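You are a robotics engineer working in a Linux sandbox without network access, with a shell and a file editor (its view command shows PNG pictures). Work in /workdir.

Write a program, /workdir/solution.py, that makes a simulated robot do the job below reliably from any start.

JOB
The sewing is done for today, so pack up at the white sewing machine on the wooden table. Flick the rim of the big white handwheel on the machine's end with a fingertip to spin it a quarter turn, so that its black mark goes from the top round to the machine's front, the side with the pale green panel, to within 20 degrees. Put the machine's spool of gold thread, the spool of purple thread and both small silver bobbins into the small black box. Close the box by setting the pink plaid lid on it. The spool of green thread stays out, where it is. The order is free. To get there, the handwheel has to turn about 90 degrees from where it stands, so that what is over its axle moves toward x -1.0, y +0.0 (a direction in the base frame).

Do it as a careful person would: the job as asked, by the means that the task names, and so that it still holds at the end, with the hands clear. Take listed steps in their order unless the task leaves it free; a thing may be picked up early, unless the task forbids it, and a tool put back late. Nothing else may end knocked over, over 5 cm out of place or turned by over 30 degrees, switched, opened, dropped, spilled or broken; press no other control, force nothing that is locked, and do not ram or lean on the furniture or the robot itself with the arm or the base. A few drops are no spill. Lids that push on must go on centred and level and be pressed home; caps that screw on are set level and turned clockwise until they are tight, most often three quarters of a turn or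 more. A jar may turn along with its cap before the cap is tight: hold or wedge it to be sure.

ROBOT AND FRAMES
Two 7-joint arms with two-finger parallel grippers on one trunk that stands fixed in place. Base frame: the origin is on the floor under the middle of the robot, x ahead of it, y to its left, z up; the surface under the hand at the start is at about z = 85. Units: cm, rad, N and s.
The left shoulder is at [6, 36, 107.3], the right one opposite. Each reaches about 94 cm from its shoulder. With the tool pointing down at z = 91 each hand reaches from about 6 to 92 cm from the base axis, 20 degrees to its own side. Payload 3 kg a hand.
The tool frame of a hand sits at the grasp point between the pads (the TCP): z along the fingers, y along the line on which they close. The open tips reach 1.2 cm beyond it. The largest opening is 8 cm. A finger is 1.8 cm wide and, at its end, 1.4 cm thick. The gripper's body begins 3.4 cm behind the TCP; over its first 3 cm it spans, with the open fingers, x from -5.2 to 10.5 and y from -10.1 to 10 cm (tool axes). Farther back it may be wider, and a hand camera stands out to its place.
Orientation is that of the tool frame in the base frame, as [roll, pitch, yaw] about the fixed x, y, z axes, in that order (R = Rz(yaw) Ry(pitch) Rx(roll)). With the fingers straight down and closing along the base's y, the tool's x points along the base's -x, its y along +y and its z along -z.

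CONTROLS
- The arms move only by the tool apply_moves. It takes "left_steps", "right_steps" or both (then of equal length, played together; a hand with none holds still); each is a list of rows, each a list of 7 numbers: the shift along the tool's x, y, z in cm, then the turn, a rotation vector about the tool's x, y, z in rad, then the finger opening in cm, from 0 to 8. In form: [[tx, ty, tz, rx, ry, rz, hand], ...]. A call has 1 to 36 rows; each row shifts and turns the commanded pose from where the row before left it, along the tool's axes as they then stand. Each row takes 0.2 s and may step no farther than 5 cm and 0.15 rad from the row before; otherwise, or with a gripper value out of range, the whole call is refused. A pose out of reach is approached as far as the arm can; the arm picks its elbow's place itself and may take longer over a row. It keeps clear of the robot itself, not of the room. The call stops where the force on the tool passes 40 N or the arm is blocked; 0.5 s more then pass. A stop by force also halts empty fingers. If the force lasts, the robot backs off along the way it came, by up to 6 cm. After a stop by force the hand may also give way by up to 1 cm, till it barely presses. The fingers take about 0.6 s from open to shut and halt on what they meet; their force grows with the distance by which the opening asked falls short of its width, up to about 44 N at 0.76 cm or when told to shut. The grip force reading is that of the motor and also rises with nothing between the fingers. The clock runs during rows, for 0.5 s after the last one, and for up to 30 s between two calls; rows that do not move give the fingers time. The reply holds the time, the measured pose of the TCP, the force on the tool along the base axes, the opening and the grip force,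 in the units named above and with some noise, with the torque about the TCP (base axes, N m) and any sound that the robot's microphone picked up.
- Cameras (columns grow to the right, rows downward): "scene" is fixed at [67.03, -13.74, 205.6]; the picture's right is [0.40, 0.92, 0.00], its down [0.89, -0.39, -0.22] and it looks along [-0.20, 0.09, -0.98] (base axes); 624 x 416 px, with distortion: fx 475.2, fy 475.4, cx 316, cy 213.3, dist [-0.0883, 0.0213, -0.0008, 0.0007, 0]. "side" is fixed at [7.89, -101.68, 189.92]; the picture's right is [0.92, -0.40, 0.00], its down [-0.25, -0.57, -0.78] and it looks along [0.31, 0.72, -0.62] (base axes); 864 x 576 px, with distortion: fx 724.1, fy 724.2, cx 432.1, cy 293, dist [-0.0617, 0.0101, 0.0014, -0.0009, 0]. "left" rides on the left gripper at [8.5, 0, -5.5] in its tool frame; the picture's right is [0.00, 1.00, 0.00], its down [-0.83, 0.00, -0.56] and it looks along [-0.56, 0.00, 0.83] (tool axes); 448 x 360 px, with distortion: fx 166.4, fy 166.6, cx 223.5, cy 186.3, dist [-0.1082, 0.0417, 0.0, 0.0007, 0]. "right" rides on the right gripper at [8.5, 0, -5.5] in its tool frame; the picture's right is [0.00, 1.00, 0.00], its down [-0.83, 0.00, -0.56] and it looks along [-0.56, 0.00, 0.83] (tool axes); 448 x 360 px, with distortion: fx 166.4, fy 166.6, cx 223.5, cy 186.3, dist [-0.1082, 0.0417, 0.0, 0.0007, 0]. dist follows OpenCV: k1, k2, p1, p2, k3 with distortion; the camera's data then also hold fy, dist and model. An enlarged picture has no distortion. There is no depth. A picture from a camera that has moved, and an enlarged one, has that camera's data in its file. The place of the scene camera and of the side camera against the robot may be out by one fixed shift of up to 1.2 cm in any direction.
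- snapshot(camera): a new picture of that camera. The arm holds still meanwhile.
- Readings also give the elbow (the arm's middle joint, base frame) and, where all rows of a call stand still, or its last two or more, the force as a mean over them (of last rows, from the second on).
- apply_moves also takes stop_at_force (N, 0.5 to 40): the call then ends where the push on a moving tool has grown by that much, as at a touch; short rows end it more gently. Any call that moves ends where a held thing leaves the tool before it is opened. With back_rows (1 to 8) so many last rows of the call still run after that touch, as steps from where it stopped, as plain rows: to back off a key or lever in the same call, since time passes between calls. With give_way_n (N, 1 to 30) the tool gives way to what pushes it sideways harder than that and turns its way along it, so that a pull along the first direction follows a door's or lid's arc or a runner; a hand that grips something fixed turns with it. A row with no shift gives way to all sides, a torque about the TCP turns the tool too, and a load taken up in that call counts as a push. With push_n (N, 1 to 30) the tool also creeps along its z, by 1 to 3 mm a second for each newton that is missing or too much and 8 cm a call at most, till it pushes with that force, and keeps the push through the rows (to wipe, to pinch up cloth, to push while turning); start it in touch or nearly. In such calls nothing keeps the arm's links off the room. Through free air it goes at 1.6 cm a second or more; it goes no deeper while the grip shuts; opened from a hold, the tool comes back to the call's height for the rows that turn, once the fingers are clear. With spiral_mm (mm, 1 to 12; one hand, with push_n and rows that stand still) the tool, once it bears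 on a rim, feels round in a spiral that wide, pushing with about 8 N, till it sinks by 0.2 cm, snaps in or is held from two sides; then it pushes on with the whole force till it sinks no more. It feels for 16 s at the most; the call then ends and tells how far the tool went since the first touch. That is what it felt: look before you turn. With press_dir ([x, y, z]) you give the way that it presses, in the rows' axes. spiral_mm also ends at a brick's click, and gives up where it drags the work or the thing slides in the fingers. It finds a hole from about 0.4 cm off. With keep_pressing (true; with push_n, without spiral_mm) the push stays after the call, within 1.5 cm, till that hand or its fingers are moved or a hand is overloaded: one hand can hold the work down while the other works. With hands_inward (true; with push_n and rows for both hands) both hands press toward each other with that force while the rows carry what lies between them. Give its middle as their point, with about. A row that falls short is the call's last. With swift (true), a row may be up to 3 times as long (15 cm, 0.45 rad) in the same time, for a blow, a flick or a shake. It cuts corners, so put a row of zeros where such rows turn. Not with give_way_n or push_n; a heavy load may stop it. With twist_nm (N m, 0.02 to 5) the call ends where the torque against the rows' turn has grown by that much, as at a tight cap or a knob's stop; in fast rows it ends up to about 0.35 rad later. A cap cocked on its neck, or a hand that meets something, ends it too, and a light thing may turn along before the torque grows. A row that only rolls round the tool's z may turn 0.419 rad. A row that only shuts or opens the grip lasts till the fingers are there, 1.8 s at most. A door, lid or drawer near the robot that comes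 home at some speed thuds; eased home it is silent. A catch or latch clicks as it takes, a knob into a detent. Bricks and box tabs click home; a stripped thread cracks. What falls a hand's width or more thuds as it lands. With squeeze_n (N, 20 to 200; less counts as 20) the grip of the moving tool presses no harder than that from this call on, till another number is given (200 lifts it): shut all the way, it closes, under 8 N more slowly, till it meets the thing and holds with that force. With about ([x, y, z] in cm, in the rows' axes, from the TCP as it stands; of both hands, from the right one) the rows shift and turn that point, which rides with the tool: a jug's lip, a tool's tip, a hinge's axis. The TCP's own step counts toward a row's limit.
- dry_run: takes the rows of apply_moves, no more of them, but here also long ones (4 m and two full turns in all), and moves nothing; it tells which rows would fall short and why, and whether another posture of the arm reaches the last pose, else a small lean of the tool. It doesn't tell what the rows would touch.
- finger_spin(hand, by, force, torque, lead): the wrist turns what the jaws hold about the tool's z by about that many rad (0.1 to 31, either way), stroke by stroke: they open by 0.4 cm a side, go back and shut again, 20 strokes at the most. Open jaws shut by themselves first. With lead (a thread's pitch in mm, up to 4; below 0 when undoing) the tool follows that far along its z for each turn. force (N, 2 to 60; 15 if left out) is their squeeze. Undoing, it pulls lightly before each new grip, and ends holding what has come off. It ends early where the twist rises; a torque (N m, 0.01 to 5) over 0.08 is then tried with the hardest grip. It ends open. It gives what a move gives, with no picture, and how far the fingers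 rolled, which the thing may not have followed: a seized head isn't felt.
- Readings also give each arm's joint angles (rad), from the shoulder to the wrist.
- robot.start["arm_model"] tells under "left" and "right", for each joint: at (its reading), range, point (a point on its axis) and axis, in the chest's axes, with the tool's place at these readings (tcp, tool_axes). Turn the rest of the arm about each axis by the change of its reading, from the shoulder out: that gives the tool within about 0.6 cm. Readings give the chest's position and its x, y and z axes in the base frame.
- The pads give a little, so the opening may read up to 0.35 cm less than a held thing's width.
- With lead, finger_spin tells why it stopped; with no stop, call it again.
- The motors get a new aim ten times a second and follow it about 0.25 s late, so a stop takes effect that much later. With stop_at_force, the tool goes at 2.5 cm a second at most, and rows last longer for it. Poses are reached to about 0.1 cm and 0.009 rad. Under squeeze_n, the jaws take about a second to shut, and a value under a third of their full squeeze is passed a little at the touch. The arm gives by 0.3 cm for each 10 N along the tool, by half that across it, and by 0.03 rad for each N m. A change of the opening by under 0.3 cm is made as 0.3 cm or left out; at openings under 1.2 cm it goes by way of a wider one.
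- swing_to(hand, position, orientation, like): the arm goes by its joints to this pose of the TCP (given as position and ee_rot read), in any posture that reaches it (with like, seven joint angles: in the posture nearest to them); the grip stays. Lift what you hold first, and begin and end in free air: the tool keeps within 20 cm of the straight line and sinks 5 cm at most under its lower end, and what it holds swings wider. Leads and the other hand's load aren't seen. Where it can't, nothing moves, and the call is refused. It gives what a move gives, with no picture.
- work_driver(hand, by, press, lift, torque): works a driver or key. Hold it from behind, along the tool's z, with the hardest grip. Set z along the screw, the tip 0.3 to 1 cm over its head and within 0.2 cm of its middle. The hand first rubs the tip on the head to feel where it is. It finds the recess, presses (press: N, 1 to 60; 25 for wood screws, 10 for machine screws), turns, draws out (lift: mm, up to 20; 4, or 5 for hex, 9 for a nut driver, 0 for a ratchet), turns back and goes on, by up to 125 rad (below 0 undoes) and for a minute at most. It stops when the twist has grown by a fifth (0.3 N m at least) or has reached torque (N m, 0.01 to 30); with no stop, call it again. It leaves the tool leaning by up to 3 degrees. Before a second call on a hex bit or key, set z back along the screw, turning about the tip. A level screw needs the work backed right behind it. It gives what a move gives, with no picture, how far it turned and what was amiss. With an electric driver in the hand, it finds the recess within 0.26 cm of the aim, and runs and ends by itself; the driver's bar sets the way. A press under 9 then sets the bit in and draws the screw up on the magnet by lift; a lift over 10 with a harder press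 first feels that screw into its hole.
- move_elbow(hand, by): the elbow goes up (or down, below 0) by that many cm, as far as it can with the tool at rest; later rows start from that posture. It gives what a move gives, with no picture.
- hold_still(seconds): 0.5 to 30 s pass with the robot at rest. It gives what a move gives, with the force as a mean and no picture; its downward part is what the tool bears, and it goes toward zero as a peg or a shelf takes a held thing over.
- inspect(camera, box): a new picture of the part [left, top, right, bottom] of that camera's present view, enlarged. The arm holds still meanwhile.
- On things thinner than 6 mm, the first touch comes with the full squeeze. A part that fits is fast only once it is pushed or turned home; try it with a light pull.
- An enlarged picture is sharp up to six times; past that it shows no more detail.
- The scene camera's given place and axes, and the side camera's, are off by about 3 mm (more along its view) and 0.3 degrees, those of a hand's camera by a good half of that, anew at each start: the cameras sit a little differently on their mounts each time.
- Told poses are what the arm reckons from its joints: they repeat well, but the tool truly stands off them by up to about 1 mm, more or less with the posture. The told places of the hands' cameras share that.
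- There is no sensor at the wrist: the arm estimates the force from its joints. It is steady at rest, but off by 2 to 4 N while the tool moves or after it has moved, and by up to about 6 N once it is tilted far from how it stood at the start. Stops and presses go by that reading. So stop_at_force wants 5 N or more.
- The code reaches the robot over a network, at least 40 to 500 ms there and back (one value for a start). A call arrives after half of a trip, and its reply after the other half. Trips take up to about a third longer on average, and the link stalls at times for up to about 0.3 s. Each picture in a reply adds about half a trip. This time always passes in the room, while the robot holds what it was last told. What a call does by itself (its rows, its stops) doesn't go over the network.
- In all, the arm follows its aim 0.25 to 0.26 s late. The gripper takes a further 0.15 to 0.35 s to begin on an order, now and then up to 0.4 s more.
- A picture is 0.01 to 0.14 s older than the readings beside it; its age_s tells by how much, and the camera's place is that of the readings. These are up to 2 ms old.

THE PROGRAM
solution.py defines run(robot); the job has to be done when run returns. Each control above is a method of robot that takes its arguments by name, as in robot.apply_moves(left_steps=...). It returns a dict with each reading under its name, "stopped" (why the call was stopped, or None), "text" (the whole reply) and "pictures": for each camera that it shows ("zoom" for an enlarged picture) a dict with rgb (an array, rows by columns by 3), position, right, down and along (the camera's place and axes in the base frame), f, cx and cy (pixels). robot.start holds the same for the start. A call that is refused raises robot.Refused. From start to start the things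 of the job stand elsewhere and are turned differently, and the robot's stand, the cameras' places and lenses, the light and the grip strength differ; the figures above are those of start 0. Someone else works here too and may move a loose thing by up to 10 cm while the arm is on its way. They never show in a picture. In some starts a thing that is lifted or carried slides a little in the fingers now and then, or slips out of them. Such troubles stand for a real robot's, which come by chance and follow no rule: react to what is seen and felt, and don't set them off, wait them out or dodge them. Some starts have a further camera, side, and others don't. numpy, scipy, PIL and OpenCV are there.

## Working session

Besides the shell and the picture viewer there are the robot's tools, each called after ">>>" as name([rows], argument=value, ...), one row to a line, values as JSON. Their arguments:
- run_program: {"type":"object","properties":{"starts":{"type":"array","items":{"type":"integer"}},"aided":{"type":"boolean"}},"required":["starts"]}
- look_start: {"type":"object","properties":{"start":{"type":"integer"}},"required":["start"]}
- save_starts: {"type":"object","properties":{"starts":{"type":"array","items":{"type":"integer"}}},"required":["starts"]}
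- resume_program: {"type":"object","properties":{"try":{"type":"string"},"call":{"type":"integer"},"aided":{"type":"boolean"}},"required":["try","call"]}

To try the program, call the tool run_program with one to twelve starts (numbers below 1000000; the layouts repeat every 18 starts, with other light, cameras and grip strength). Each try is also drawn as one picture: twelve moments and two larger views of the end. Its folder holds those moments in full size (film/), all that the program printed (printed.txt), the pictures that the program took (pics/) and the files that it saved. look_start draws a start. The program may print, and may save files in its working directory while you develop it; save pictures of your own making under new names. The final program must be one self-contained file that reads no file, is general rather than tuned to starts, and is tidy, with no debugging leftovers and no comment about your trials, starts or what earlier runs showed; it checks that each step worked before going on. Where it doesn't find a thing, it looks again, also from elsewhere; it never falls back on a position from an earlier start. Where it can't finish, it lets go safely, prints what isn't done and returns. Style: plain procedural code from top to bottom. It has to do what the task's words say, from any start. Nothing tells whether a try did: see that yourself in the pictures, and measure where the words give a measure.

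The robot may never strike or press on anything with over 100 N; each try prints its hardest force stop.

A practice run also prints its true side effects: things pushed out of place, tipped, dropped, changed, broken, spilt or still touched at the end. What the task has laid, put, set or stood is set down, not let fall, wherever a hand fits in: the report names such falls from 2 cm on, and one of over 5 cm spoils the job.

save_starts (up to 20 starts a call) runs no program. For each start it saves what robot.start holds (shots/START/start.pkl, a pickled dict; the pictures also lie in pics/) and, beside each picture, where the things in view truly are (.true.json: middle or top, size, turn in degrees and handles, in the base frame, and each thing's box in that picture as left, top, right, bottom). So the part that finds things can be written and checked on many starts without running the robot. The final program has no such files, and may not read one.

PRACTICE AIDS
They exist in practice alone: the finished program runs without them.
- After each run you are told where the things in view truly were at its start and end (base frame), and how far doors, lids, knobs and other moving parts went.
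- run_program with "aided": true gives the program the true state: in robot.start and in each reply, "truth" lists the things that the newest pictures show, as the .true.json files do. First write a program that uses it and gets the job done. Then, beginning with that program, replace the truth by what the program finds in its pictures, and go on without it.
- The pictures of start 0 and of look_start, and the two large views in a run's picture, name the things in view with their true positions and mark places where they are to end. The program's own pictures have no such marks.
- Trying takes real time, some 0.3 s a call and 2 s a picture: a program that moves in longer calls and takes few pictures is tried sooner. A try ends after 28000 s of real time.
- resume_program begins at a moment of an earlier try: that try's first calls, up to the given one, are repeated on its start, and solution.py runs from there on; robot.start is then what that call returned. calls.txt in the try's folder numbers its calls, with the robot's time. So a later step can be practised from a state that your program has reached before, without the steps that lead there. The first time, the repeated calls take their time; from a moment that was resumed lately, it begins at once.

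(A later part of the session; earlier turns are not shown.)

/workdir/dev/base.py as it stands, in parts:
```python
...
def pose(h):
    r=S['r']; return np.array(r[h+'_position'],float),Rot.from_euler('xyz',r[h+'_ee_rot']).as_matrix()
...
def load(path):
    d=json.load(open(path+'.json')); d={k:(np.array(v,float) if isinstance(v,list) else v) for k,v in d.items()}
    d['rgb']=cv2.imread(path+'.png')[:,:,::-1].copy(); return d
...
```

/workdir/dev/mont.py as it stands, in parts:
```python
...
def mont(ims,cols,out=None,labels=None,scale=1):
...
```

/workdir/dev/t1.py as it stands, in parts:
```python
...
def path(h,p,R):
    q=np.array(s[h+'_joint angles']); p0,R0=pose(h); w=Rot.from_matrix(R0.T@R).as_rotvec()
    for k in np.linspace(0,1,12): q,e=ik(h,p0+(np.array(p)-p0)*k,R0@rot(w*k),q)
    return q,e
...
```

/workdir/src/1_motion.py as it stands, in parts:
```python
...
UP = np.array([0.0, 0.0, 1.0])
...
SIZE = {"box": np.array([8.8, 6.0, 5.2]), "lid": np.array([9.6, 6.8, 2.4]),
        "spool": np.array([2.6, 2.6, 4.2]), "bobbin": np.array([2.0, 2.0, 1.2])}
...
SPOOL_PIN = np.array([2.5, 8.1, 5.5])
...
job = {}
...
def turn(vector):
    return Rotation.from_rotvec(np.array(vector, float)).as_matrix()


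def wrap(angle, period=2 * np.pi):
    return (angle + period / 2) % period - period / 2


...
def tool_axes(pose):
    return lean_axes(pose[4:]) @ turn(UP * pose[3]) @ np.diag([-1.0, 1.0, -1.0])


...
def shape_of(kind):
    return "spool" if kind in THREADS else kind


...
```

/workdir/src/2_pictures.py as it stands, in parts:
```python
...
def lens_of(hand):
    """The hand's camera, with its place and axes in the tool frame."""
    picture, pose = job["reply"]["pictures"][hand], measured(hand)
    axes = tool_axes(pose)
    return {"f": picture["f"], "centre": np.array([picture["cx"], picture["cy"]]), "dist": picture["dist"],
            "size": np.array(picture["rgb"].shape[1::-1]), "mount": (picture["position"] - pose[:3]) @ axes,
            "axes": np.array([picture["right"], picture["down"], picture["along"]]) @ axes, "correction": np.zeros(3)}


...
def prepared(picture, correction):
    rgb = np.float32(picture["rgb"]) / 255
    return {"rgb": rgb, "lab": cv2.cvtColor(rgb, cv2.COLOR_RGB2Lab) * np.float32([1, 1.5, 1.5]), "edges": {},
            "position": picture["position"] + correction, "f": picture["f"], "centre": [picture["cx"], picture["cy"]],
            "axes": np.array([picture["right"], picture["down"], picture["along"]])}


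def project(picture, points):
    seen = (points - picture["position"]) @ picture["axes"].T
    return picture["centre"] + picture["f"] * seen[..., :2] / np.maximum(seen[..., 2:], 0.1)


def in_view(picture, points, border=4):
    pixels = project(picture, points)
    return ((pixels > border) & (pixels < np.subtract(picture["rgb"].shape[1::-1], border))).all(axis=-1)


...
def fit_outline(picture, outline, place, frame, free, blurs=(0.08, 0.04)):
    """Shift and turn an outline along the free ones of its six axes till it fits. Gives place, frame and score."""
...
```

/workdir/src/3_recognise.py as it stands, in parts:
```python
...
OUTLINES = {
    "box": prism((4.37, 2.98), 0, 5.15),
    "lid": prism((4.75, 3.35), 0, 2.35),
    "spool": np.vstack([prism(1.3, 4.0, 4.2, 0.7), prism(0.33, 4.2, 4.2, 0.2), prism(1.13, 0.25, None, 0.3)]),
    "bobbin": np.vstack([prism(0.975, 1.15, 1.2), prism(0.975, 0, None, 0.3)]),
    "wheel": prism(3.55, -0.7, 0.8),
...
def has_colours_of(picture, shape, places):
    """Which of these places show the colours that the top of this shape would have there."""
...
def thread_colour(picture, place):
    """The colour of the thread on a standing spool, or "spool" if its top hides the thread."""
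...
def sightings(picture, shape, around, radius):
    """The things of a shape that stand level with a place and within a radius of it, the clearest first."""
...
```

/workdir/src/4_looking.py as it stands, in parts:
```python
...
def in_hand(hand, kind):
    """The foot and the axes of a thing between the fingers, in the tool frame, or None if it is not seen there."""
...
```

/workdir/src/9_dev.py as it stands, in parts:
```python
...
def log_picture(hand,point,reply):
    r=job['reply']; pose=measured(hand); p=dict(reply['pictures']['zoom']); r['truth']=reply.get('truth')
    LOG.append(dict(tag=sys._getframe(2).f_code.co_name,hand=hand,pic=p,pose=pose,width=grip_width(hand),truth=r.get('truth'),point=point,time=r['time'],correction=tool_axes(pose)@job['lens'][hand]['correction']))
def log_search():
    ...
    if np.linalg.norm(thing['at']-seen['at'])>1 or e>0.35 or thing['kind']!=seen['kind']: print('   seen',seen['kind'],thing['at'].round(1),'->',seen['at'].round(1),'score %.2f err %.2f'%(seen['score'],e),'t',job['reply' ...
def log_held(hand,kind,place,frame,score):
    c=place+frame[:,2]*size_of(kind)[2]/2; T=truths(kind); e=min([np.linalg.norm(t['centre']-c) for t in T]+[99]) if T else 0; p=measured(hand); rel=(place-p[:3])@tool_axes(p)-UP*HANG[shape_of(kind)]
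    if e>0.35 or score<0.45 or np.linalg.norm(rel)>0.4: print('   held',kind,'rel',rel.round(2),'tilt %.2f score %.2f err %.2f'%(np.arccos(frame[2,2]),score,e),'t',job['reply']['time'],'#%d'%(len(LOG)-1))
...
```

View /workdir/v/a.png

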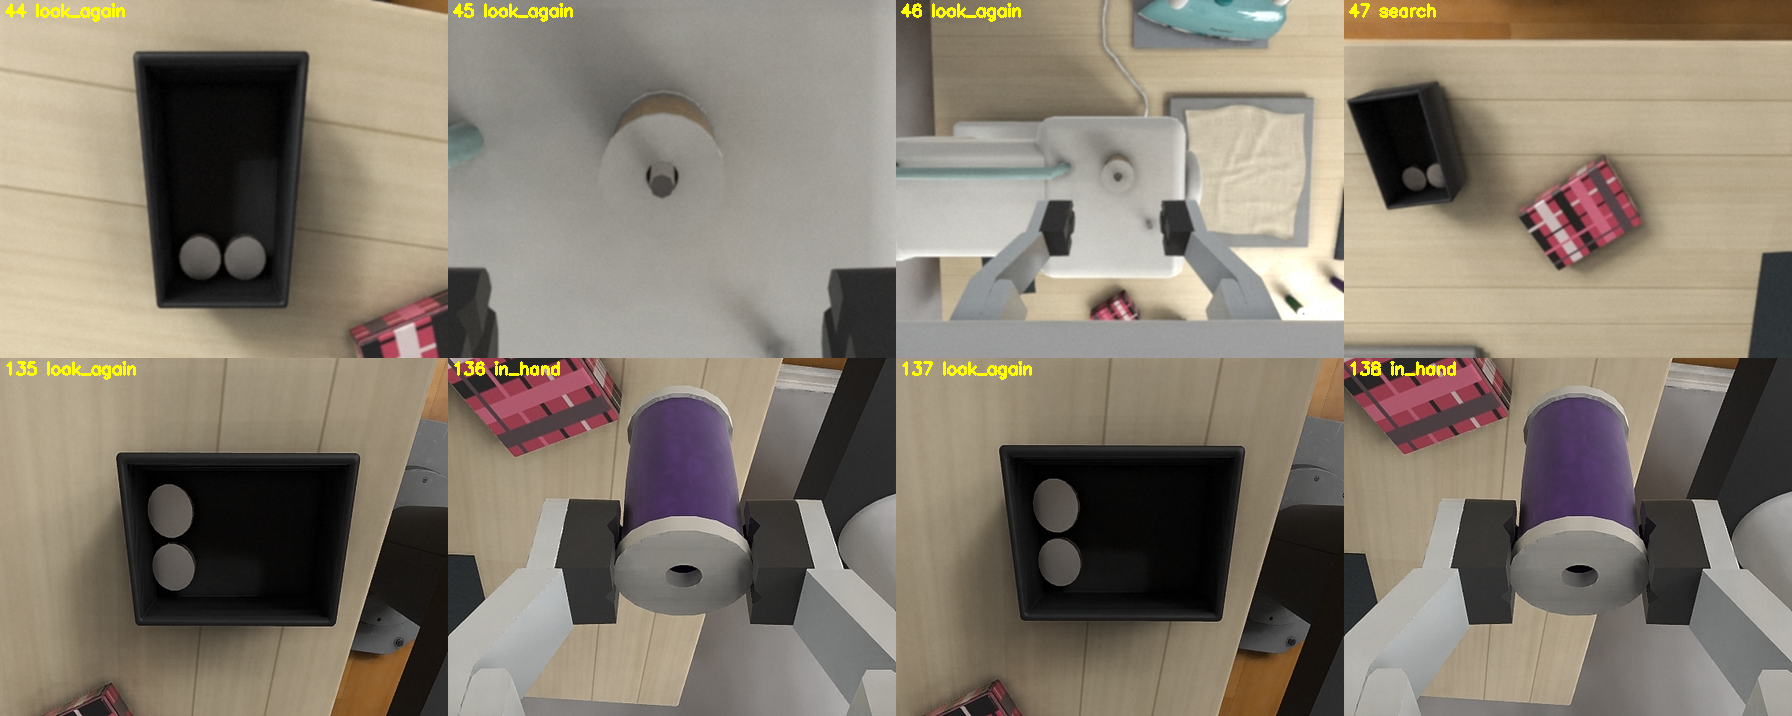

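```bash
cd /workdir && cat dev/h.py; cat mont.py; cat dev/ev_held.py; python - <<'E'
import pickle,glob,collections
for r in sorted(glob.glob('runs/*/log.pkl')):
    try:
        L=pickle.load(open(r,'rb'))
        print(r,dict(collections.Counter(l['tag'] for l in L['log'])))
    except Exception as e: print(r,e)
E
du -sh runs; df -h /workdir | tail -1
```

```text
import pickle,glob,sys,time,os
import numpy as np
np.set_printoptions(suppress=True,precision=2,linewidth=200)
G=globals()
for f in ['p1_motion.py','v1_core.py']+(['v2_find.py'] if os.path.exists('/workdir/dev/v2_find.py') else []): exec(compile(open('/workdir/dev/'+f).read(),f,'exec'),G)
NAMES={'black pin box':'box','plaid box lid':'lid','bobbin':'bobbin','gold topstitching thread':'spool','thread spool':'spool'}
def runs(pat='*'):
    for f in sorted(glob.glob(f'/workdir/runs/{pat}/log.pkl')):
        d=pickle.load(open(f,'rb')); d['name']=f.split('/')[-2]; job['wheel']=np.array(d['wheel']); yield d
def truth(l,kind=None):
    out=[]
    for t in l['truth'] or []:
        if t['name'] in NAMES and kind in (None,NAMES[t['name']]):
            out.append(dict(kind=NAMES[t['name']],name=t['name'],at=np.array([*t['centre'][:2],t['foot_top_z'][0]]),centre=np.array(t['centre']),yaw=np.radians(t['yaw']),tilt=t['tilt'],raw=t))
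    return out
def draw(pic,o,place,frame,im=None,col=(0,255,0)):
    if im is None: im=(pic['rgb'][:,:,::-1]*255).astype(np.uint8).copy()
    eye=(pic['position']-place)@frame
    p,t,n,e=np.swapaxes(o,0,1); b=((eye-p)*n).sum(-1)<0
    p=p+(b*e[:,2])[:,None]*UP
    for q in project(pic,place+p@frame.T)[np.where(b,e[:,1],e[:,0])>0]: cv2.circle(im,(int(np.clip(q[0],-999,999)*16),int(np.clip(q[1],-999,999)*16)),12,col,-1,cv2.LINE_AA,4)
    return im
sys.path.insert(0,'/workdir')
from mont import mont
def fing(w):
  return np.vstack([line([0.82,s*(w+0.96),-0.33],[0.82,s*(w+0.96),0.92],0.17) for s in(-1,1)]+[line([0.82,s*(w+0.25),1.05],[0.82,s*(w+1.3),1.05],0.17) for s in(-1,1)]+[line([0.6,s*(w+0.92),-0.48],[-0.8,s*(w+0.92),-0.48],0.16) for s in(-1,1)])
def tool_pose(d,l):
    A=tool_axes(l['pose']); return np.r_[l['pic']['position']-A@d['lens'][l['hand']]['mount'],l['pose'][3:]]
try: CAL=pickle.load(open('/workdir/dev/cal.pkl','rb'))
except Exception: CAL={}
def pic_of(d,l):
    if 'correction' in l: return prepared(l['pic'],l['correction'])
    return prepared(l['pic'],tool_axes(l['pose'])@CAL.get((d['name'].split('_')[1],l['hand']),np.zeros(3)))
s_=open('/workdir/dev/p3_job.py').read(); exec(s_[s_.index('def grip_pose'):s_.index('def grip_ways')],G)
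import sys,cv2,numpy as np
def mont(ims,cols,out=None,labels=None,scale=1):
    h=max(i.shape[0] for i in ims);w=max(i.shape[1] for i in ims)
    rows=(len(ims)+cols-1)//cols
    M=np.zeros((rows*h,cols*w,3),np.uint8)
    for k,i in enumerate(ims):
        i=i.copy()
        if i.ndim==2: i=cv2.cvtColor(i,cv2.COLOR_GRAY2BGR)
        if labels: cv2.putText(i,str(labels[k]),(4,16),0,0.55,(0,255,255),2)
        M[k//cols*h:k//cols*h+i.shape[0],k%cols*w:k%cols*w+i.shape[1]]=i
    if scale!=1: M=cv2.resize(M,None,fx=scale,fy=scale,interpolation=cv2.INTER_AREA if scale<1 else cv2.INTER_CUBIC)
    if out: cv2.imwrite(out,M)
    return M
if __name__=='__main__':
    out,cols,scale=sys.argv[1],int(sys.argv[2]),float(sys.argv[3])
    fs=sys.argv[4:]
    mont([cv2.imread(f) for f in fs],cols,out,[f.split('/')[-1][:-4] if 'shots' not in f else f.split('/')[1] for f in fs],scale)
exec(open('/workdir/dev/h.py').read())
import collections
R=collections.defaultdict(list); bad=[]
for d in runs(sys.argv[1]):
    for i,l in enumerate(d['log']):
        if not l['tag'].startswith('held') or np.hypot(*l['pose'][4:])>0.05: continue
        k=l['tag'].split()[1]; shape='spool' if k in SPOOLS else k; pic=pic_of(d,l); pose=tool_pose(d,l); t0=time.time()
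        T=[t for t in truth(l,shape) if np.linalg.norm(t['centre']-pose[:3])<4]
        p,F,s=held_fit(pic,pose,k,l['width']); c=p+F[:,2]*SIZE[shape][2]/2
        if not T: print('not held',d['name'],i,k,round(s,2)); continue
        e=(c-T[0]['centre'])@turn(UP*pose[3]); tilt=np.degrees(np.arccos(F[2,2])); dy=np.degrees(wrap(np.arctan2(F[1,0],F[0,0])-T[0]['yaw'],np.pi))*(k=='lid')
        R[shape].append([*e,tilt-T[0]['tilt'],dy,s,time.time()-t0])
        if np.linalg.norm(e)>0.4 or abs(tilt-T[0]['tilt'])>4: print('BAD',d['name'],i,k,e,round(tilt),T[0]['tilt'],round(s,2)); bad.append(draw(pic,OUTLINES[shape],p,F))
for k,v in R.items(): print(k,len(v),np.median(v,0),np.std(v,0),'min score',np.min(v,0)[5].round(2))
if bad: mont(bad[:12],4,'v/a.png',list(range(16)),0.8)
runs/010_start2/log.pkl {'machine wide': 1, 'machine': 1, 'survey wide': 2, 'survey': 8, 'box calib': 2, 'calib': 6, 'wheel wide': 1, 'wheel': 2, 'lost': 3, 'hover wide bobbin': 1, 'hover bobbin': 1, 'box holding bobbin': 1, 'held bobbin': 1, 'box after bobbin': 1, 'box swept': 1, 'gold wide': 1, 'gold': 1, 'held gold lean': 1, 'hover wide gold': 1, 'hover gold': 1, 'box holding gold': 1, 'held gold': 1, 'box after gold': 1, 'hover wide lid': 1, 'hover lid': 1}
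runs/013_start10/log.pkl {'machine wide': 1, 'machine': 1, 'survey': 8, 'calib': 6, 'wheel wide': 1, 'wheel': 2, 'again bobbin': 5, 'held bobbin': 5, 'again box': 10, 'again wide bobbin': 1, 'again gold': 2, 'held gold': 3, 'again purple': 1, 'held purple': 2}
runs/013_start2/log.pkl {'machine wide': 1, 'machine': 1, 'survey': 96, 'calib': 6, 'wheel wide': 1, 'wheel': 2, 'again bobbin': 3, 'held bobbin': 5, 'again box': 11, 'again gold': 2, 'held gold': 3, 'again purple': 1, 'held purple': 2, 'again lid': 2, 'held lid': 4}
runs/014_start10/log.pkl {'machine wide': 1, 'machine': 1, 'survey': 8, 'calib': 6, 'wheel': 5, 'again bobbin': 8, 'held bobbin': 5, 'again box': 11, 'again wide bobbin': 1, 'again gold': 4, 'held gold': 3, 'again purple': 2, 'held purple': 2, 'again lid': 2, 'held lid': 2, 'closed': 1}
runs/014_start17/log.pkl {'machine wide': 1, 'machine': 1, 'survey': 24, 'calib': 6, 'wheel': 2, 'again bobbin': 6, 'held bobbin': 5, 'again box': 12, 'again gold': 4, 'held gold': 3, 'again purple': 2, 'held purple': 2, 'again lid': 8, 'held lid': 6, 'again wide lid': 1, 'closed': 1}
runs/014_start2/log.pkl {'machine wide': 1, 'machine': 1, 'survey': 8, 'calib': 6, 'wheel': 3, 'again bobbin': 6, 'held bobbin': 5, 'again box': 11, 'again gold': 4, 'held gold': 3, 'again purple': 2, 'held purple': 2, 'again lid': 2, 'held lid': 2, 'closed': 1}
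runs/014_start6/log.pkl {'machine wide': 1, 'machine': 1, 'survey': 8, 'calib': 6, 'wheel': 3, 'again bobbin': 4, 'held bobbin': 4, 'again box': 10, 'again gold': 4, 'held gold': 3, 'again purple': 2, 'held purple': 2}
runs/019_start21/log.pkl {'machine wide': 1, 'machine': 1, 'survey': 8, 'calib': 6, 'wheel': 3, 'again bobbin': 4, 'held bobbin': 4, 'again box': 11, 'box near': 10, 'again gold': 4, 'held gold': 3, 'again purple': 2, 'held purple': 2, 'again lid': 7, 'again wide lid': 2, 'held lid': 4, 'closed': 1}
runs/019_start22/log.pkl {'machine wide': 1, 'machine': 1, 'survey': 8, 'calib': 6, 'wheel': 3, 'again bobbin': 2, 'held bobbin': 1}
runs/019_start23/log.pkl {'machine wide': 1, 'machine': 1, 'survey': 8, 'calib': 6, 'wheel': 2, 'again bobbin': 6, 'held bobbin': 5, 'again box': 11, 'box near': 10, 'again gold': 4, 'held gold': 3, 'again purple': 2, 'held purple': 2, 'again lid': 4, 'held lid': 2, 'closed': 1}
runs/019_start24/log.pkl {'machine wide': 1, 'machine': 1, 'survey': 8, 'calib': 6, 'wheel': 2, 'again bobbin': 4, 'held bobbin': 4, 'again box': 11, 'box near': 10, 'again gold': 4, 'held gold': 3, 'again purple': 2, 'held purple': 2, 'again lid': 4, 'held lid': 4, 'closed': 1}
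runs/019_start26/log.pkl {'machine wide': 1, 'machine': 1, 'survey': 8, 'calib': 6, 'wheel': 2, 'again bobbin': 7, 'again wide bobbin': 2, 'held bobbin': 4, 'again box': 11, 'box near': 10, 'again gold': 4, 'held gold': 3, 'again purple': 2, 'held purple': 2, 'again lid': 2, 'held lid': 2, 'closed': 1}
runs/019_start31/log.pkl {'machine wide': 1, 'machine': 1, 'survey': 24, 'calib': 6, 'wheel': 2, 'again bobbin': 4, 'held bobbin': 4, 'again box': 13, 'box near': 11, 'again gold': 4, 'held gold': 3, 'again purple': 2, 'held purple': 2, 'again lid': 8, 'held lid': 9, 'again wide box': 1, 'closed': 1}
runs/021_start0/log.pkl {'calibrate': 2, 'gold_on_pin': 32, 'search': 136, 'see_wheel': 3, 'look_again': 62, 'in_hand': 9, 'box_in_place': 9, 'lid_is_on': 1}
runs/021_start22/log.pkl {'calibrate': 2, 'gold_on_pin': 2, 'search': 8, 'see_wheel': 3, 'look_again': 31, 'in_hand': 8, 'box_in_place': 11, 'lid_is_on': 1}
1018M	runs
/dev/vda        252G  2.5G   79G   4% /
```

```bash
cd /workdir && cat > dev/g.py <<'E'
# harness on the current src
import pickle,glob,sys,time,os,collections
import numpy as np
np.set_printoptions(suppress=True,precision=2,linewidth=200)
G=globals()
for f in sorted(glob.glob('/workdir/src/[1-8]_*.py')): exec(compile(''.join(l if '#DEV' not in l else '\n' for l in open(f)),f,'exec'),G)
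NAMES={'black pin box':'box','plaid box lid':'lid','bobbin':'bobbin','gold topstitching thread':'gold','thread spool':'purple'}
def runs(pat='*'):
    for f in sorted(glob.glob(f'/workdir/runs/{pat}/log.pkl')):
        d=pickle.load(open(f,'rb')); d['name']=f.split('/')[-2]; job['wheel']=np.array(d['wheel']); yield d
def truth(l,kind=None):
    return [dict(kind=NAMES[t['name']],at=np.array([*t['centre'][:2],t['foot_top_z'][0]]),centre=np.array(t['centre']),yaw=np.radians(t['yaw']),tilt=t['tilt'],raw=t) for t in l['truth'] or [] if t['name'] in NAMES and kind in (None,NAMES[t['name']],shape_of(NAMES[t['name']]))]
def draw(pic,o,place,frame,im=None,col=(0,255,0)):
    if im is None: im=(pic['rgb'][:,:,::-1]*255).astype(np.uint8).copy()
    eye=(pic['position']-place)@frame
    p,t,n,e=np.swapaxes(o,0,1); b=((eye-p)*n).sum(-1)<0
    p=p+(b*e[:,2])[:,None]*UP
    for q in project(pic,place+p@frame.T)[np.where(b,e[:,1],e[:,0])>0]: cv2.circle(im,(int(np.clip(q[0],-999,999)*16),int(np.clip(q[1],-999,999)*16)),12,col,-1,cv2.LINE_AA,4)
    return im
sys.path.insert(0,'/workdir')
from mont import mont
CAL=pickle.load(open('/workdir/dev/cal.pkl','rb'))
def tool_pose(d,l):
    A=tool_axes(l['pose']); return np.r_[l['pic']['position']-A@d['lens'][l['hand']]['mount'],l['pose'][3:]]
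def pic_of(d,l):
    if 'correction' in l: return prepared(l['pic'],l['correction'])
    return prepared(l['pic'],tool_axes(l['pose'])@CAL.get((d['name'].split('_')[1],l['hand']),np.zeros(3)))
def replay(d,l):
    """make look/measured/grip_width answer from this log entry"""
    pic=pic_of(d,l); pose=tool_pose(d,l)
    G['look']=lambda *a: pic; G['measured']=lambda h: pose; G['grip_width']=lambda h: l['width']
    return pic,pose
E
cat > dev/e_gold.py <<'E'
exec(open('/workdir/dev/g.py').read())
ims=[];lab=[];R=[]
for d in runs(sys.argv[1]):
    n=0
    for i,l in enumerate(d['log']):
        T=[t for t in truth(l,'gold') if t['at'][2]>110 and np.linalg.norm(t['at']-job['wheel']-SPOOL_PIN)<0.6]
        if not T or l['tag'] not in('look_again','gold_on_pin','again gold','machine','gold'): continue
        t=T[0]; pic=pic_of(d,l); dist=np.linalg.norm(pic['position']-t['at']); px=pic['f']/dist
        if px<15 or not in_view(pic,t['centre']) or np.linalg.norm(l['pose'][:3]-t['centre'])<3: continue
        n+=1
        if n>6: break
        at=t['at']+[0.3,-0.3,0]
        S=sightings(pic,'spool',at,2)
        p,F,s=fit_outline(pic,OUTLINES['spool'],t['at'],np.eye(3),(0,1),[0.04])
        ok=S and np.linalg.norm(S[0]['at']-t['at'])<0.4 and S[0]['kind']=='gold'
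        print(d['name'],i,l['tag'],'px %.0f'%px,[(x['kind'],(x['at']-t['at'])[:2],round(x['score'],2)) for x in S],'| at truth %.2f'%s,(p-t['at'])[:2],has_colours_of(pic,'spool',p),thread_colour(pic,p),'' if ok else 'BAD')
        if not ok or n==3 and len(sys.argv)>2: ims.append(draw(pic,OUTLINES['spool'],p,F)); lab.append(d['name']+' %d'%i)
if ims: mont(ims[:12],4,'v/a.png',lab)
E
python dev/e_gold.py '0[12][49123]*' x
```

```text
013_start10 36 again gold px 38 [('gold', array([-0.06, -0.03]), np.float64(0.39))] | at truth 0.39 [-0.06 -0.03] True gold 
013_start2 33 again gold px 39 [('gold', array([ 0.13, -0.03]), np.float64(0.28))] | at truth 0.28 [ 0.13 -0.03] True gold 
014_start10 41 again gold px 38 [('gold', array([-0.1 , -0.06]), np.float64(0.43))] | at truth 0.43 [-0.1  -0.06] True gold 
014_start10 42 again gold px 40 [('gold', array([-0.08, -0.04]), np.float64(0.41))] | at truth 0.41 [-0.08 -0.04] True gold 
014_start17 35 again gold px 39 [('gold', array([-0.05, -0.03]), np.float64(0.39))] | at truth 0.39 [-0.05 -0.03] True gold 
014_start17 36 again gold px 39 [('gold', array([-0.06, -0.05]), np.float64(0.49))] | at truth 0.49 [-0.06 -0.05] True gold 
014_start2 36 again gold px 39 [('gold', array([ 0.1 , -0.03]), np.float64(0.29))] | at truth 0.29 [ 0.1  -0.03] True gold 
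014_start2 37 again gold px 36 [('gold', array([ 0.08, -0.01]), np.float64(0.33))] | at truth 0.33 [ 0.08 -0.01] True gold 
014_start6 33 again gold px 38 [('gold', array([ 0.17, -0.32]), np.float64(0.34))] | at truth 0.04 [ 0.01 -0.01] True gold 
014_start6 34 again gold px 38 [('gold', array([ 0.18, -0.41]), np.float64(0.35))] | at truth 0.15 [ 0.61 -0.04] False gold BAD
019_start21 37 again gold px 39 [('gold', array([0.01, 0.21]), np.float64(0.4))] | at truth 0.40 [0.01 0.21] True gold 
019_start21 38 again gold px 40 [('gold', array([-0.01,  0.29]), np.float64(0.43))] | at truth 0.43 [-0.    0.29] True gold 
019_start23 39 again gold px 39 [('gold', array([-0.06,  0.14]), np.float64(0.38))] | at truth 0.38 [-0.06  0.14] True gold 
019_start23 40 again gold px 39 [('gold', array([-0.05,  0.17]), np.float64(0.42))] | at truth 0.42 [-0.05  0.18] True gold 
019_start24 36 again gold px 39 [('gold', array([ 0.  , -0.05]), np.float64(0.37))] | at truth 0.37 [ 0.   -0.05] True gold 
019_start24 37 again gold px 40 [('gold', array([-0.03, -0.  ]), np.float64(0.46))] | at truth 0.46 [-0.03 -0.  ] True gold 
019_start26 41 again gold px 39 [('gold', array([-0.1 , -0.04]), np.float64(0.36))] | at truth 0.36 [-0.1  -0.04] True gold 
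019_start26 42 again gold px 39 [('gold', array([-0.08, -0.07]), np.float64(0.44))] | at truth 0.44 [-0.08 -0.06] True gold 
019_start31 36 again gold px 40 [('gold', array([ 0.05, -0.12]), np.float64(0.31))] | at truth 0.31 [ 0.05 -0.13] True gold 
019_start31 37 again gold px 37 [('gold', array([ 0.02, -0.15]), np.float64(0.39))] | at truth 0.39 [ 0.02 -0.15] True gold 
021_start0 3 gold_on_pin px 18 [('gold', array([-0.36, -0.07]), np.float64(0.37))] | at truth 0.37 [-0.36 -0.07] True gold 
021_start0 45 look_again px 39 [('spool', array([ 0.07, -0.07]), np.float64(0.29))] | at truth 0.29 [ 0.07 -0.07] True spool BAD
021_start0 56 gold_on_pin px 18 [('gold', array([-0.34, -0.05]), np.float64(0.38))] | at truth 0.38 [-0.34 -0.05] True gold 
021_start0 57 look_again px 39 [('spool', array([ 0.08, -0.07]), np.float64(0.28))] | at truth 0.28 [ 0.07 -0.07] True spool BAD
021_start0 68 gold_on_pin px 18 [('gold', array([-0.31, -0.07]), np.float64(0.37))] | at truth 0.37 [-0.31 -0.07] True gold 
021_start0 69 look_again px 39 [('spool', array([ 0.09, -0.08]), np.float64(0.29))] | at truth 0.29 [ 0.09 -0.08] True spool BAD
021_start22 3 gold_on_pin px 21 [('gold', array([0.08, 0.06]), np.float64(0.39))] | at truth 0.39 [0.08 0.06] True gold 
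021_start22 36 look_again px 39 [('gold', array([0.02, 0.04]), np.float64(0.39))] | at truth 0.39 [0.02 0.04] True gold 
021_start22 37 look_again px 39 [('gold', array([-0.02,  0.07]), np.float64(0.48))] | at truth 0.48 [-0.02  0.07] True gold 
```

View /workdir/v/a.png

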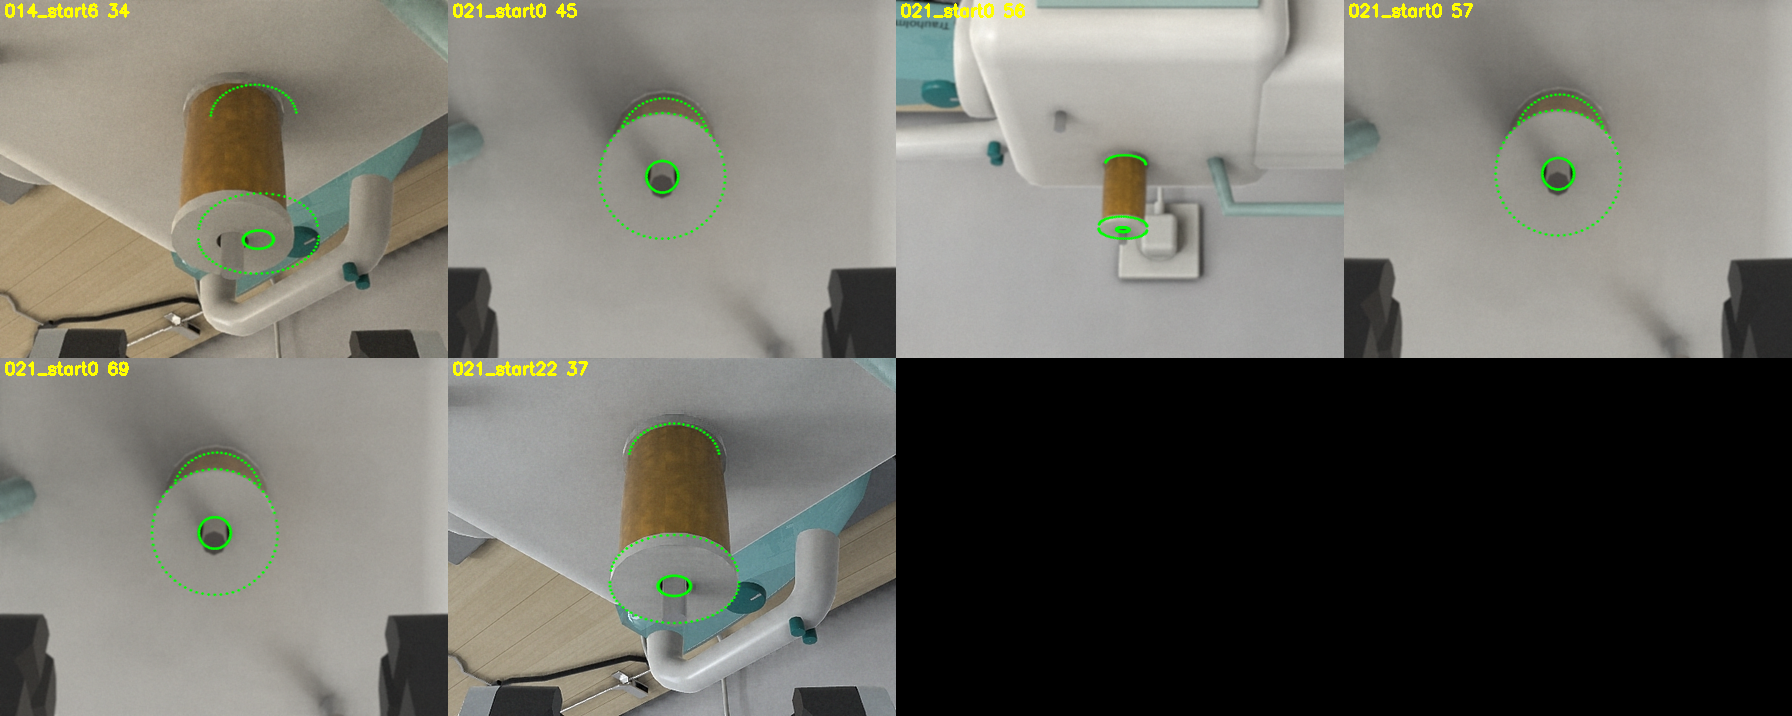

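```bash
cd /workdir && cat > dev/e_held.py <<'E'
exec(open('/workdir/dev/g.py').read())
if len(sys.argv)>2: exec(open(sys.argv[2]).read())
R=collections.defaultdict(list); bad=[]
last={}
G['log_held']=None
real_fit=fit_outline
def fit_outline(pic,o,*a,**k):
    r=real_fit(pic,o,*a,**k); last.update(o=o,r=r); return r
for d in runs(sys.argv[1]):
    for i,l in enumerate(d['log']):
        if not (l['tag'].startswith('held') or l['tag']=='in_hand'): continue
        if np.hypot(*l['pose'][4:])>0.15: continue
        k='lid' if l['width']>5 else 'gold' if l['width']>2.2 else 'bobbin'
        if k not in os.environ.get('K',k): continue
        shape=shape_of(k); pic,pose=replay(d,l); t0=time.time()
        T=[t for t in truth(l,shape) if np.linalg.norm(t['centre']-pose[:3])<4]
        h=in_hand(l['hand'],k); p,F,s=last['r']; c=p+F[:,2]*SIZE[shape][2]/2
        if not T: print('not held',d['name'],i,k,round(s,2),h is not None); continue
        e=(c-T[0]['centre'])@turn(UP*pose[3]); tilt=np.degrees(np.arccos(F[2,2])); dy=np.degrees(wrap(np.arctan2(F[1,0],F[0,0])-T[0]['yaw'],np.pi))*(k=='lid')
        R[shape].append([*e,tilt-T[0]['tilt'],dy,s,time.time()-t0])
        if h is None or np.linalg.norm(e)>0.4 or abs(tilt-T[0]['tilt'])>4: print('BAD',d['name'],i,k,e,round(tilt),T[0]['tilt'],round(s,2)); bad.append(draw(pic,last['o'],p,F))
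for k,v in R.items(): print(k,len(v),np.median(v,0),np.std(v,0),'min score',np.min(v,0)[5].round(2))
if bad: mont(bad[:12],4,'v/a.png',list(range(16)),0.8)
E
python dev/e_held.py '0[12][49123]*'
```

```text
not held 013_start2 46 lid 0.21 False
not held 013_start2 59 lid 0.21 False
BAD 014_start10 58 lid [-0.49 -0.08  0.03] 1 0 0.61
BAD 014_start10 60 lid [-0.49 -0.05  0.06] 1 0 0.63
not held 014_start17 52 lid 0.24 False
not held 014_start17 68 lid 0.24 False
not held 014_start17 69 lid 0.25 False
BAD 014_start17 80 lid [ 0.68 -0.1  -0.07] 0 0 0.6
BAD 014_start17 82 lid [ 0.62 -0.08 -0.02] 1 0 0.66
BAD 014_start2 53 lid [-0.39  0.1  -0.02] 1 0 0.65
not held 019_start31 63 lid 0.22 False
not held 019_start31 64 lid 0.22 False
not held 019_start31 79 lid 0.25 False
bobbin 51 [ 0.04 -0.02  0.02  0.37  0.    0.58  0.26] [0.13 0.09 0.09 0.5  0.   0.08 0.04] min score 0.47
spool 49 [-0.06  0.01  0.06  1.21  0.    0.53  0.36] [0.09 0.11 0.07 0.45 0.   0.05 0.06] min score 0.43
lid 33 [-0.02 -0.01 -0.03  0.46  0.03  0.66  0.16] [0.25 0.09 0.06 0.35 0.42 0.04 0.03] min score 0.55
```

```bash
cd /workdir && cat > dev/t1.py <<'E'
exec(open('/workdir/dev/g.py').read())
d=next(runs('021_start0')); 
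last={}
real_fit=fit_outline
def fit_outline(pic,o,*a,**k):
    r=real_fit(pic,o,*a,**k); last.update(o=o,r=r,a=a); return r
ims=[]
for i in (136,138):
    l=d['log'][i]; pic,pose=replay(d,l); print(l['pose'],pose,l['width'],truth(l,'spool')[0]['centre'] if truth(l,'spool') else None)
    h=in_hand(l['hand'],'gold'); print(h['at'],last['r'][2]); ims.append(draw(pic,last['o'],*last['r'][:2]))
    G['measured']=lambda h:l['pose']
    h=in_hand(l['hand'],'gold'); print(h['at'],last['r'][2]); ims.append(draw(pic,last['o'],*last['r'][:2]))
mont(ims,4,'v/a.png')
E
python dev/t1.py
```

```text
[ 34.76   3.48 103.01   1.7   -0.     0.  ] [ 34.6    3.56 103.03   1.7   -0.     0.  ] 2.53 [ 81.5  10.  116.6]
[0.12 0.01 3.95] 0.5479323294460847
[-0.79  0.19  5.25] 0.40407672061924943
[ 34.4    3.63 103.     1.7    0.     0.  ] [ 34.25   3.73 103.03   1.7    0.     0.  ] 2.53 [ 81.5  10.  116.6]
[0.12 0.02 3.95] 0.5345386489500249
[-0.77  0.19  5.23] 0.40922327696645566
```

View /workdir/v/a.png

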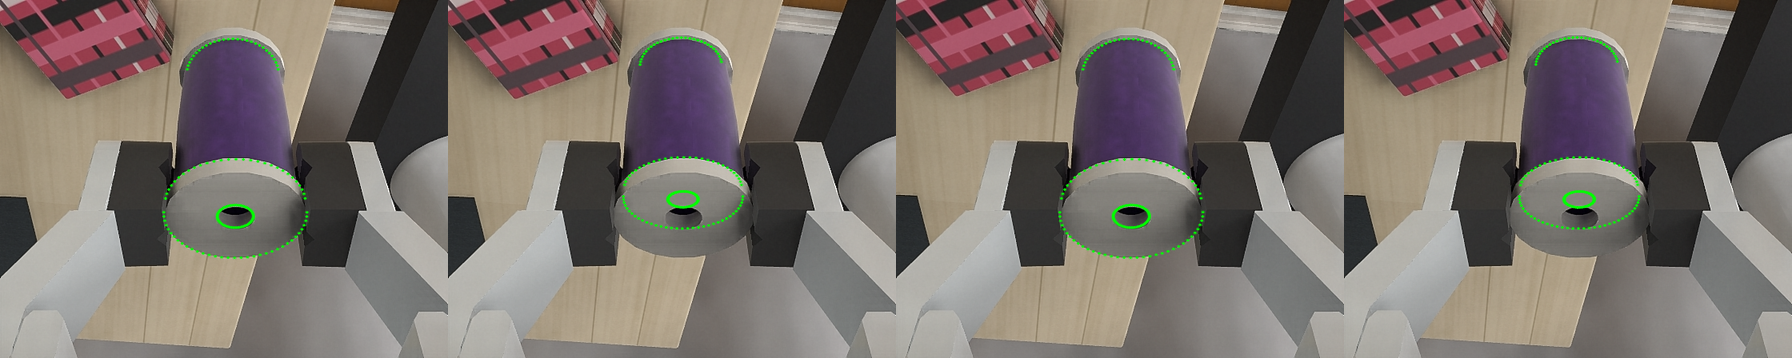

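```bash
cd /workdir && cat > dev/t1.py <<'E'
exec(open('/workdir/dev/g.py').read())
for d in runs('021_start*'):
    print(d['lens']['left']['mount'],d['lens']['right']['mount'])
    for i,l in enumerate(d['log']):
        if l['tag']=='search' or i>(60 if '22' in d['name'] else 45): continue
        A=tool_axes(l['pose']); cam=np.array([l['pic']['right'],l['pic']['down'],l['pic']['along']])
        print(i,l['hand'][0],l['tag'],l['time'],(tool_pose(d,l)-l['pose'])[:3]@A,l['pose'][3:], l['pic'].get('age_s'))
E
python dev/t1.py | cut -c1-110 | awk 'NR%2==0'
```

```text
0 l calibrate 1.4 [ 0.    0.01 -0.  ] [-0. -0. -0.] 0.025
2 l gold_on_pin 9.9 [0.1  0.03 0.02] [ 0.    0.45 -0.  ] 0.018
12 r see_wheel 40.1 [-0.02 -0.07 -0.1 ] [ 0.01 -0.    1.57] 0.036
14 r see_wheel 56.9 [-0.05 -0.07 -0.13] [0.   0.   1.57] 0.037
16 l look_again 70.7 [0.04 0.01 0.03] [ 0.01 -0.    0.  ] 0.018
18 l in_hand 86.2 [ 0.04  0.13 -0.01] [-1.44 -0.01 -0.  ] 0.028
20 l box_in_place 96.4 [0.04 0.13 0.  ] [-1.44 -0.   -0.  ] 0.029
22 l look_again 114.7 [0.09 0.01 0.03] [0.   0.42 0.  ] 0.037
24 l look_again 119.4 [0.09 0.05 0.  ] [0.   0.42 0.  ] 0.036
34 l look_again 161.9 [0.06 0.02 0.02] [-0.01  0.3  -0.  ] 0.037
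36 r look_again 196.6 [-0. -0. -0.] [-0. -0. -0.] 0.045
38 r in_hand 213.7 [-0.09  0.1  -0.02] [1.7 0.  0. ] 0.049
40 r box_in_place 223.8 [-0.1   0.14 -0.01] [ 1.7 -0.  -0. ] 0.03
42 l look_again 243.2 [0.07 0.01 0.01] [ 0.13 -0.    0.01] 0.03
44 l look_again 259.1 [0.06 0.05 0.01] [ 0.13 -0.   -0.  ] 0.043
[ 8.45 -0.   -5.42] [ 8.58 -0.07 -5.4 ]
1 r calibrate 3.1 [0. 0. 0.] [ 0.  0. -0.] 0.022
3 l gold_on_pin 8.7 [ 0.04 -0.02  0.01] [ 0.    0.45 -0.  ] 0.049
13 r see_wheel 45.9 [ 0.   -0.02 -0.18] [ 0.   -0.    1.57] 0.042
15 l look_again 120.3 [0.13 0.04 0.  ] [-2.88 -0.29 -0.08] 0.048
17 l look_again 148.3 [0.14 0.01 0.02] [-2.88 -0.    0.  ] 0.037
19 l look_again 166.5 [ 0.09 -0.07 -0.01] [-4.23 -0.   -0.  ] 0.019
21 l box_in_place 171.2 [ 0.08 -0.09 -0.  ] [-4.23 -0.   -0.  ] 0.046
23 l look_again 185.4 [ 0.1  -0.05 -0.01] [-4.23 -0.    0.  ] 0.044
25 l look_again 203.4 [ 0.03 -0.01  0.01] [0.   0.42 0.01] 0.027
27 l look_again 229.1 [-0.   -0.03  0.02] [ 0.  0. -0.] 0.047
29 l in_hand 243.7 [ 0.03  0.05 -0.01] [-1.09  0.    0.  ] 0.03
31 l box_in_place 253.9 [ 0.05  0.02 -0.  ] [-1.08 -0.   -0.  ] 0.027
33 l look_again 268.6 [-0.02 -0.03 -0.01] [ 0.48  0.   -0.  ] 0.043
35 l look_again 283.9 [-0.01 -0.02  0.01] [0.48 0.   0.  ] 0.021
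37 l look_again 296.5 [0.   0.06 0.01] [-0.78  0.14 -0.14] 0.033
39 l look_again 323.0 [-0.01  0.05 -0.01] [-0.79 -0.    0.  ] 0.023
41 l in_hand 337.2 [0.02 0.03 0.06] [-1.09 -0.   -0.  ] 0.034
43 l box_in_place 347.2 [0.03 0.05 0.02] [-1.1  0.   0. ] 0.029
45 l look_again 360.2 [ 0.02  0.06 -0.  ] [-1.05 -0.   -0.  ] 0.04
47 l look_again 366.9 [0.03 0.06 0.03] [-1.04 -0.   -0.  ] 0.021
49 l look_again 389.9 [0.03 0.08 0.  ] [-1.04  0.    0.  ] 0.035
51 l look_again 407.0 [0.01 0.06 0.  ] [-1.1  0.   0. ] 0.038
53 l box_in_place 411.8 [0.05 0.06 0.01] [-1.24  0.01 -0.  ] 0.028
55 l look_again 425.6 [0.01 0.04 0.  ] [-1.09  0.    0.  ] 0.035
57 l look_again 434.6 [-0.03  0.01 -0.06] [-0.07  0.    0.  ] 0.033
59 l look_again 460.3 [ 0.01 -0.02 -0.01] [ 0.48 -0.   -0.  ] 0.046
```

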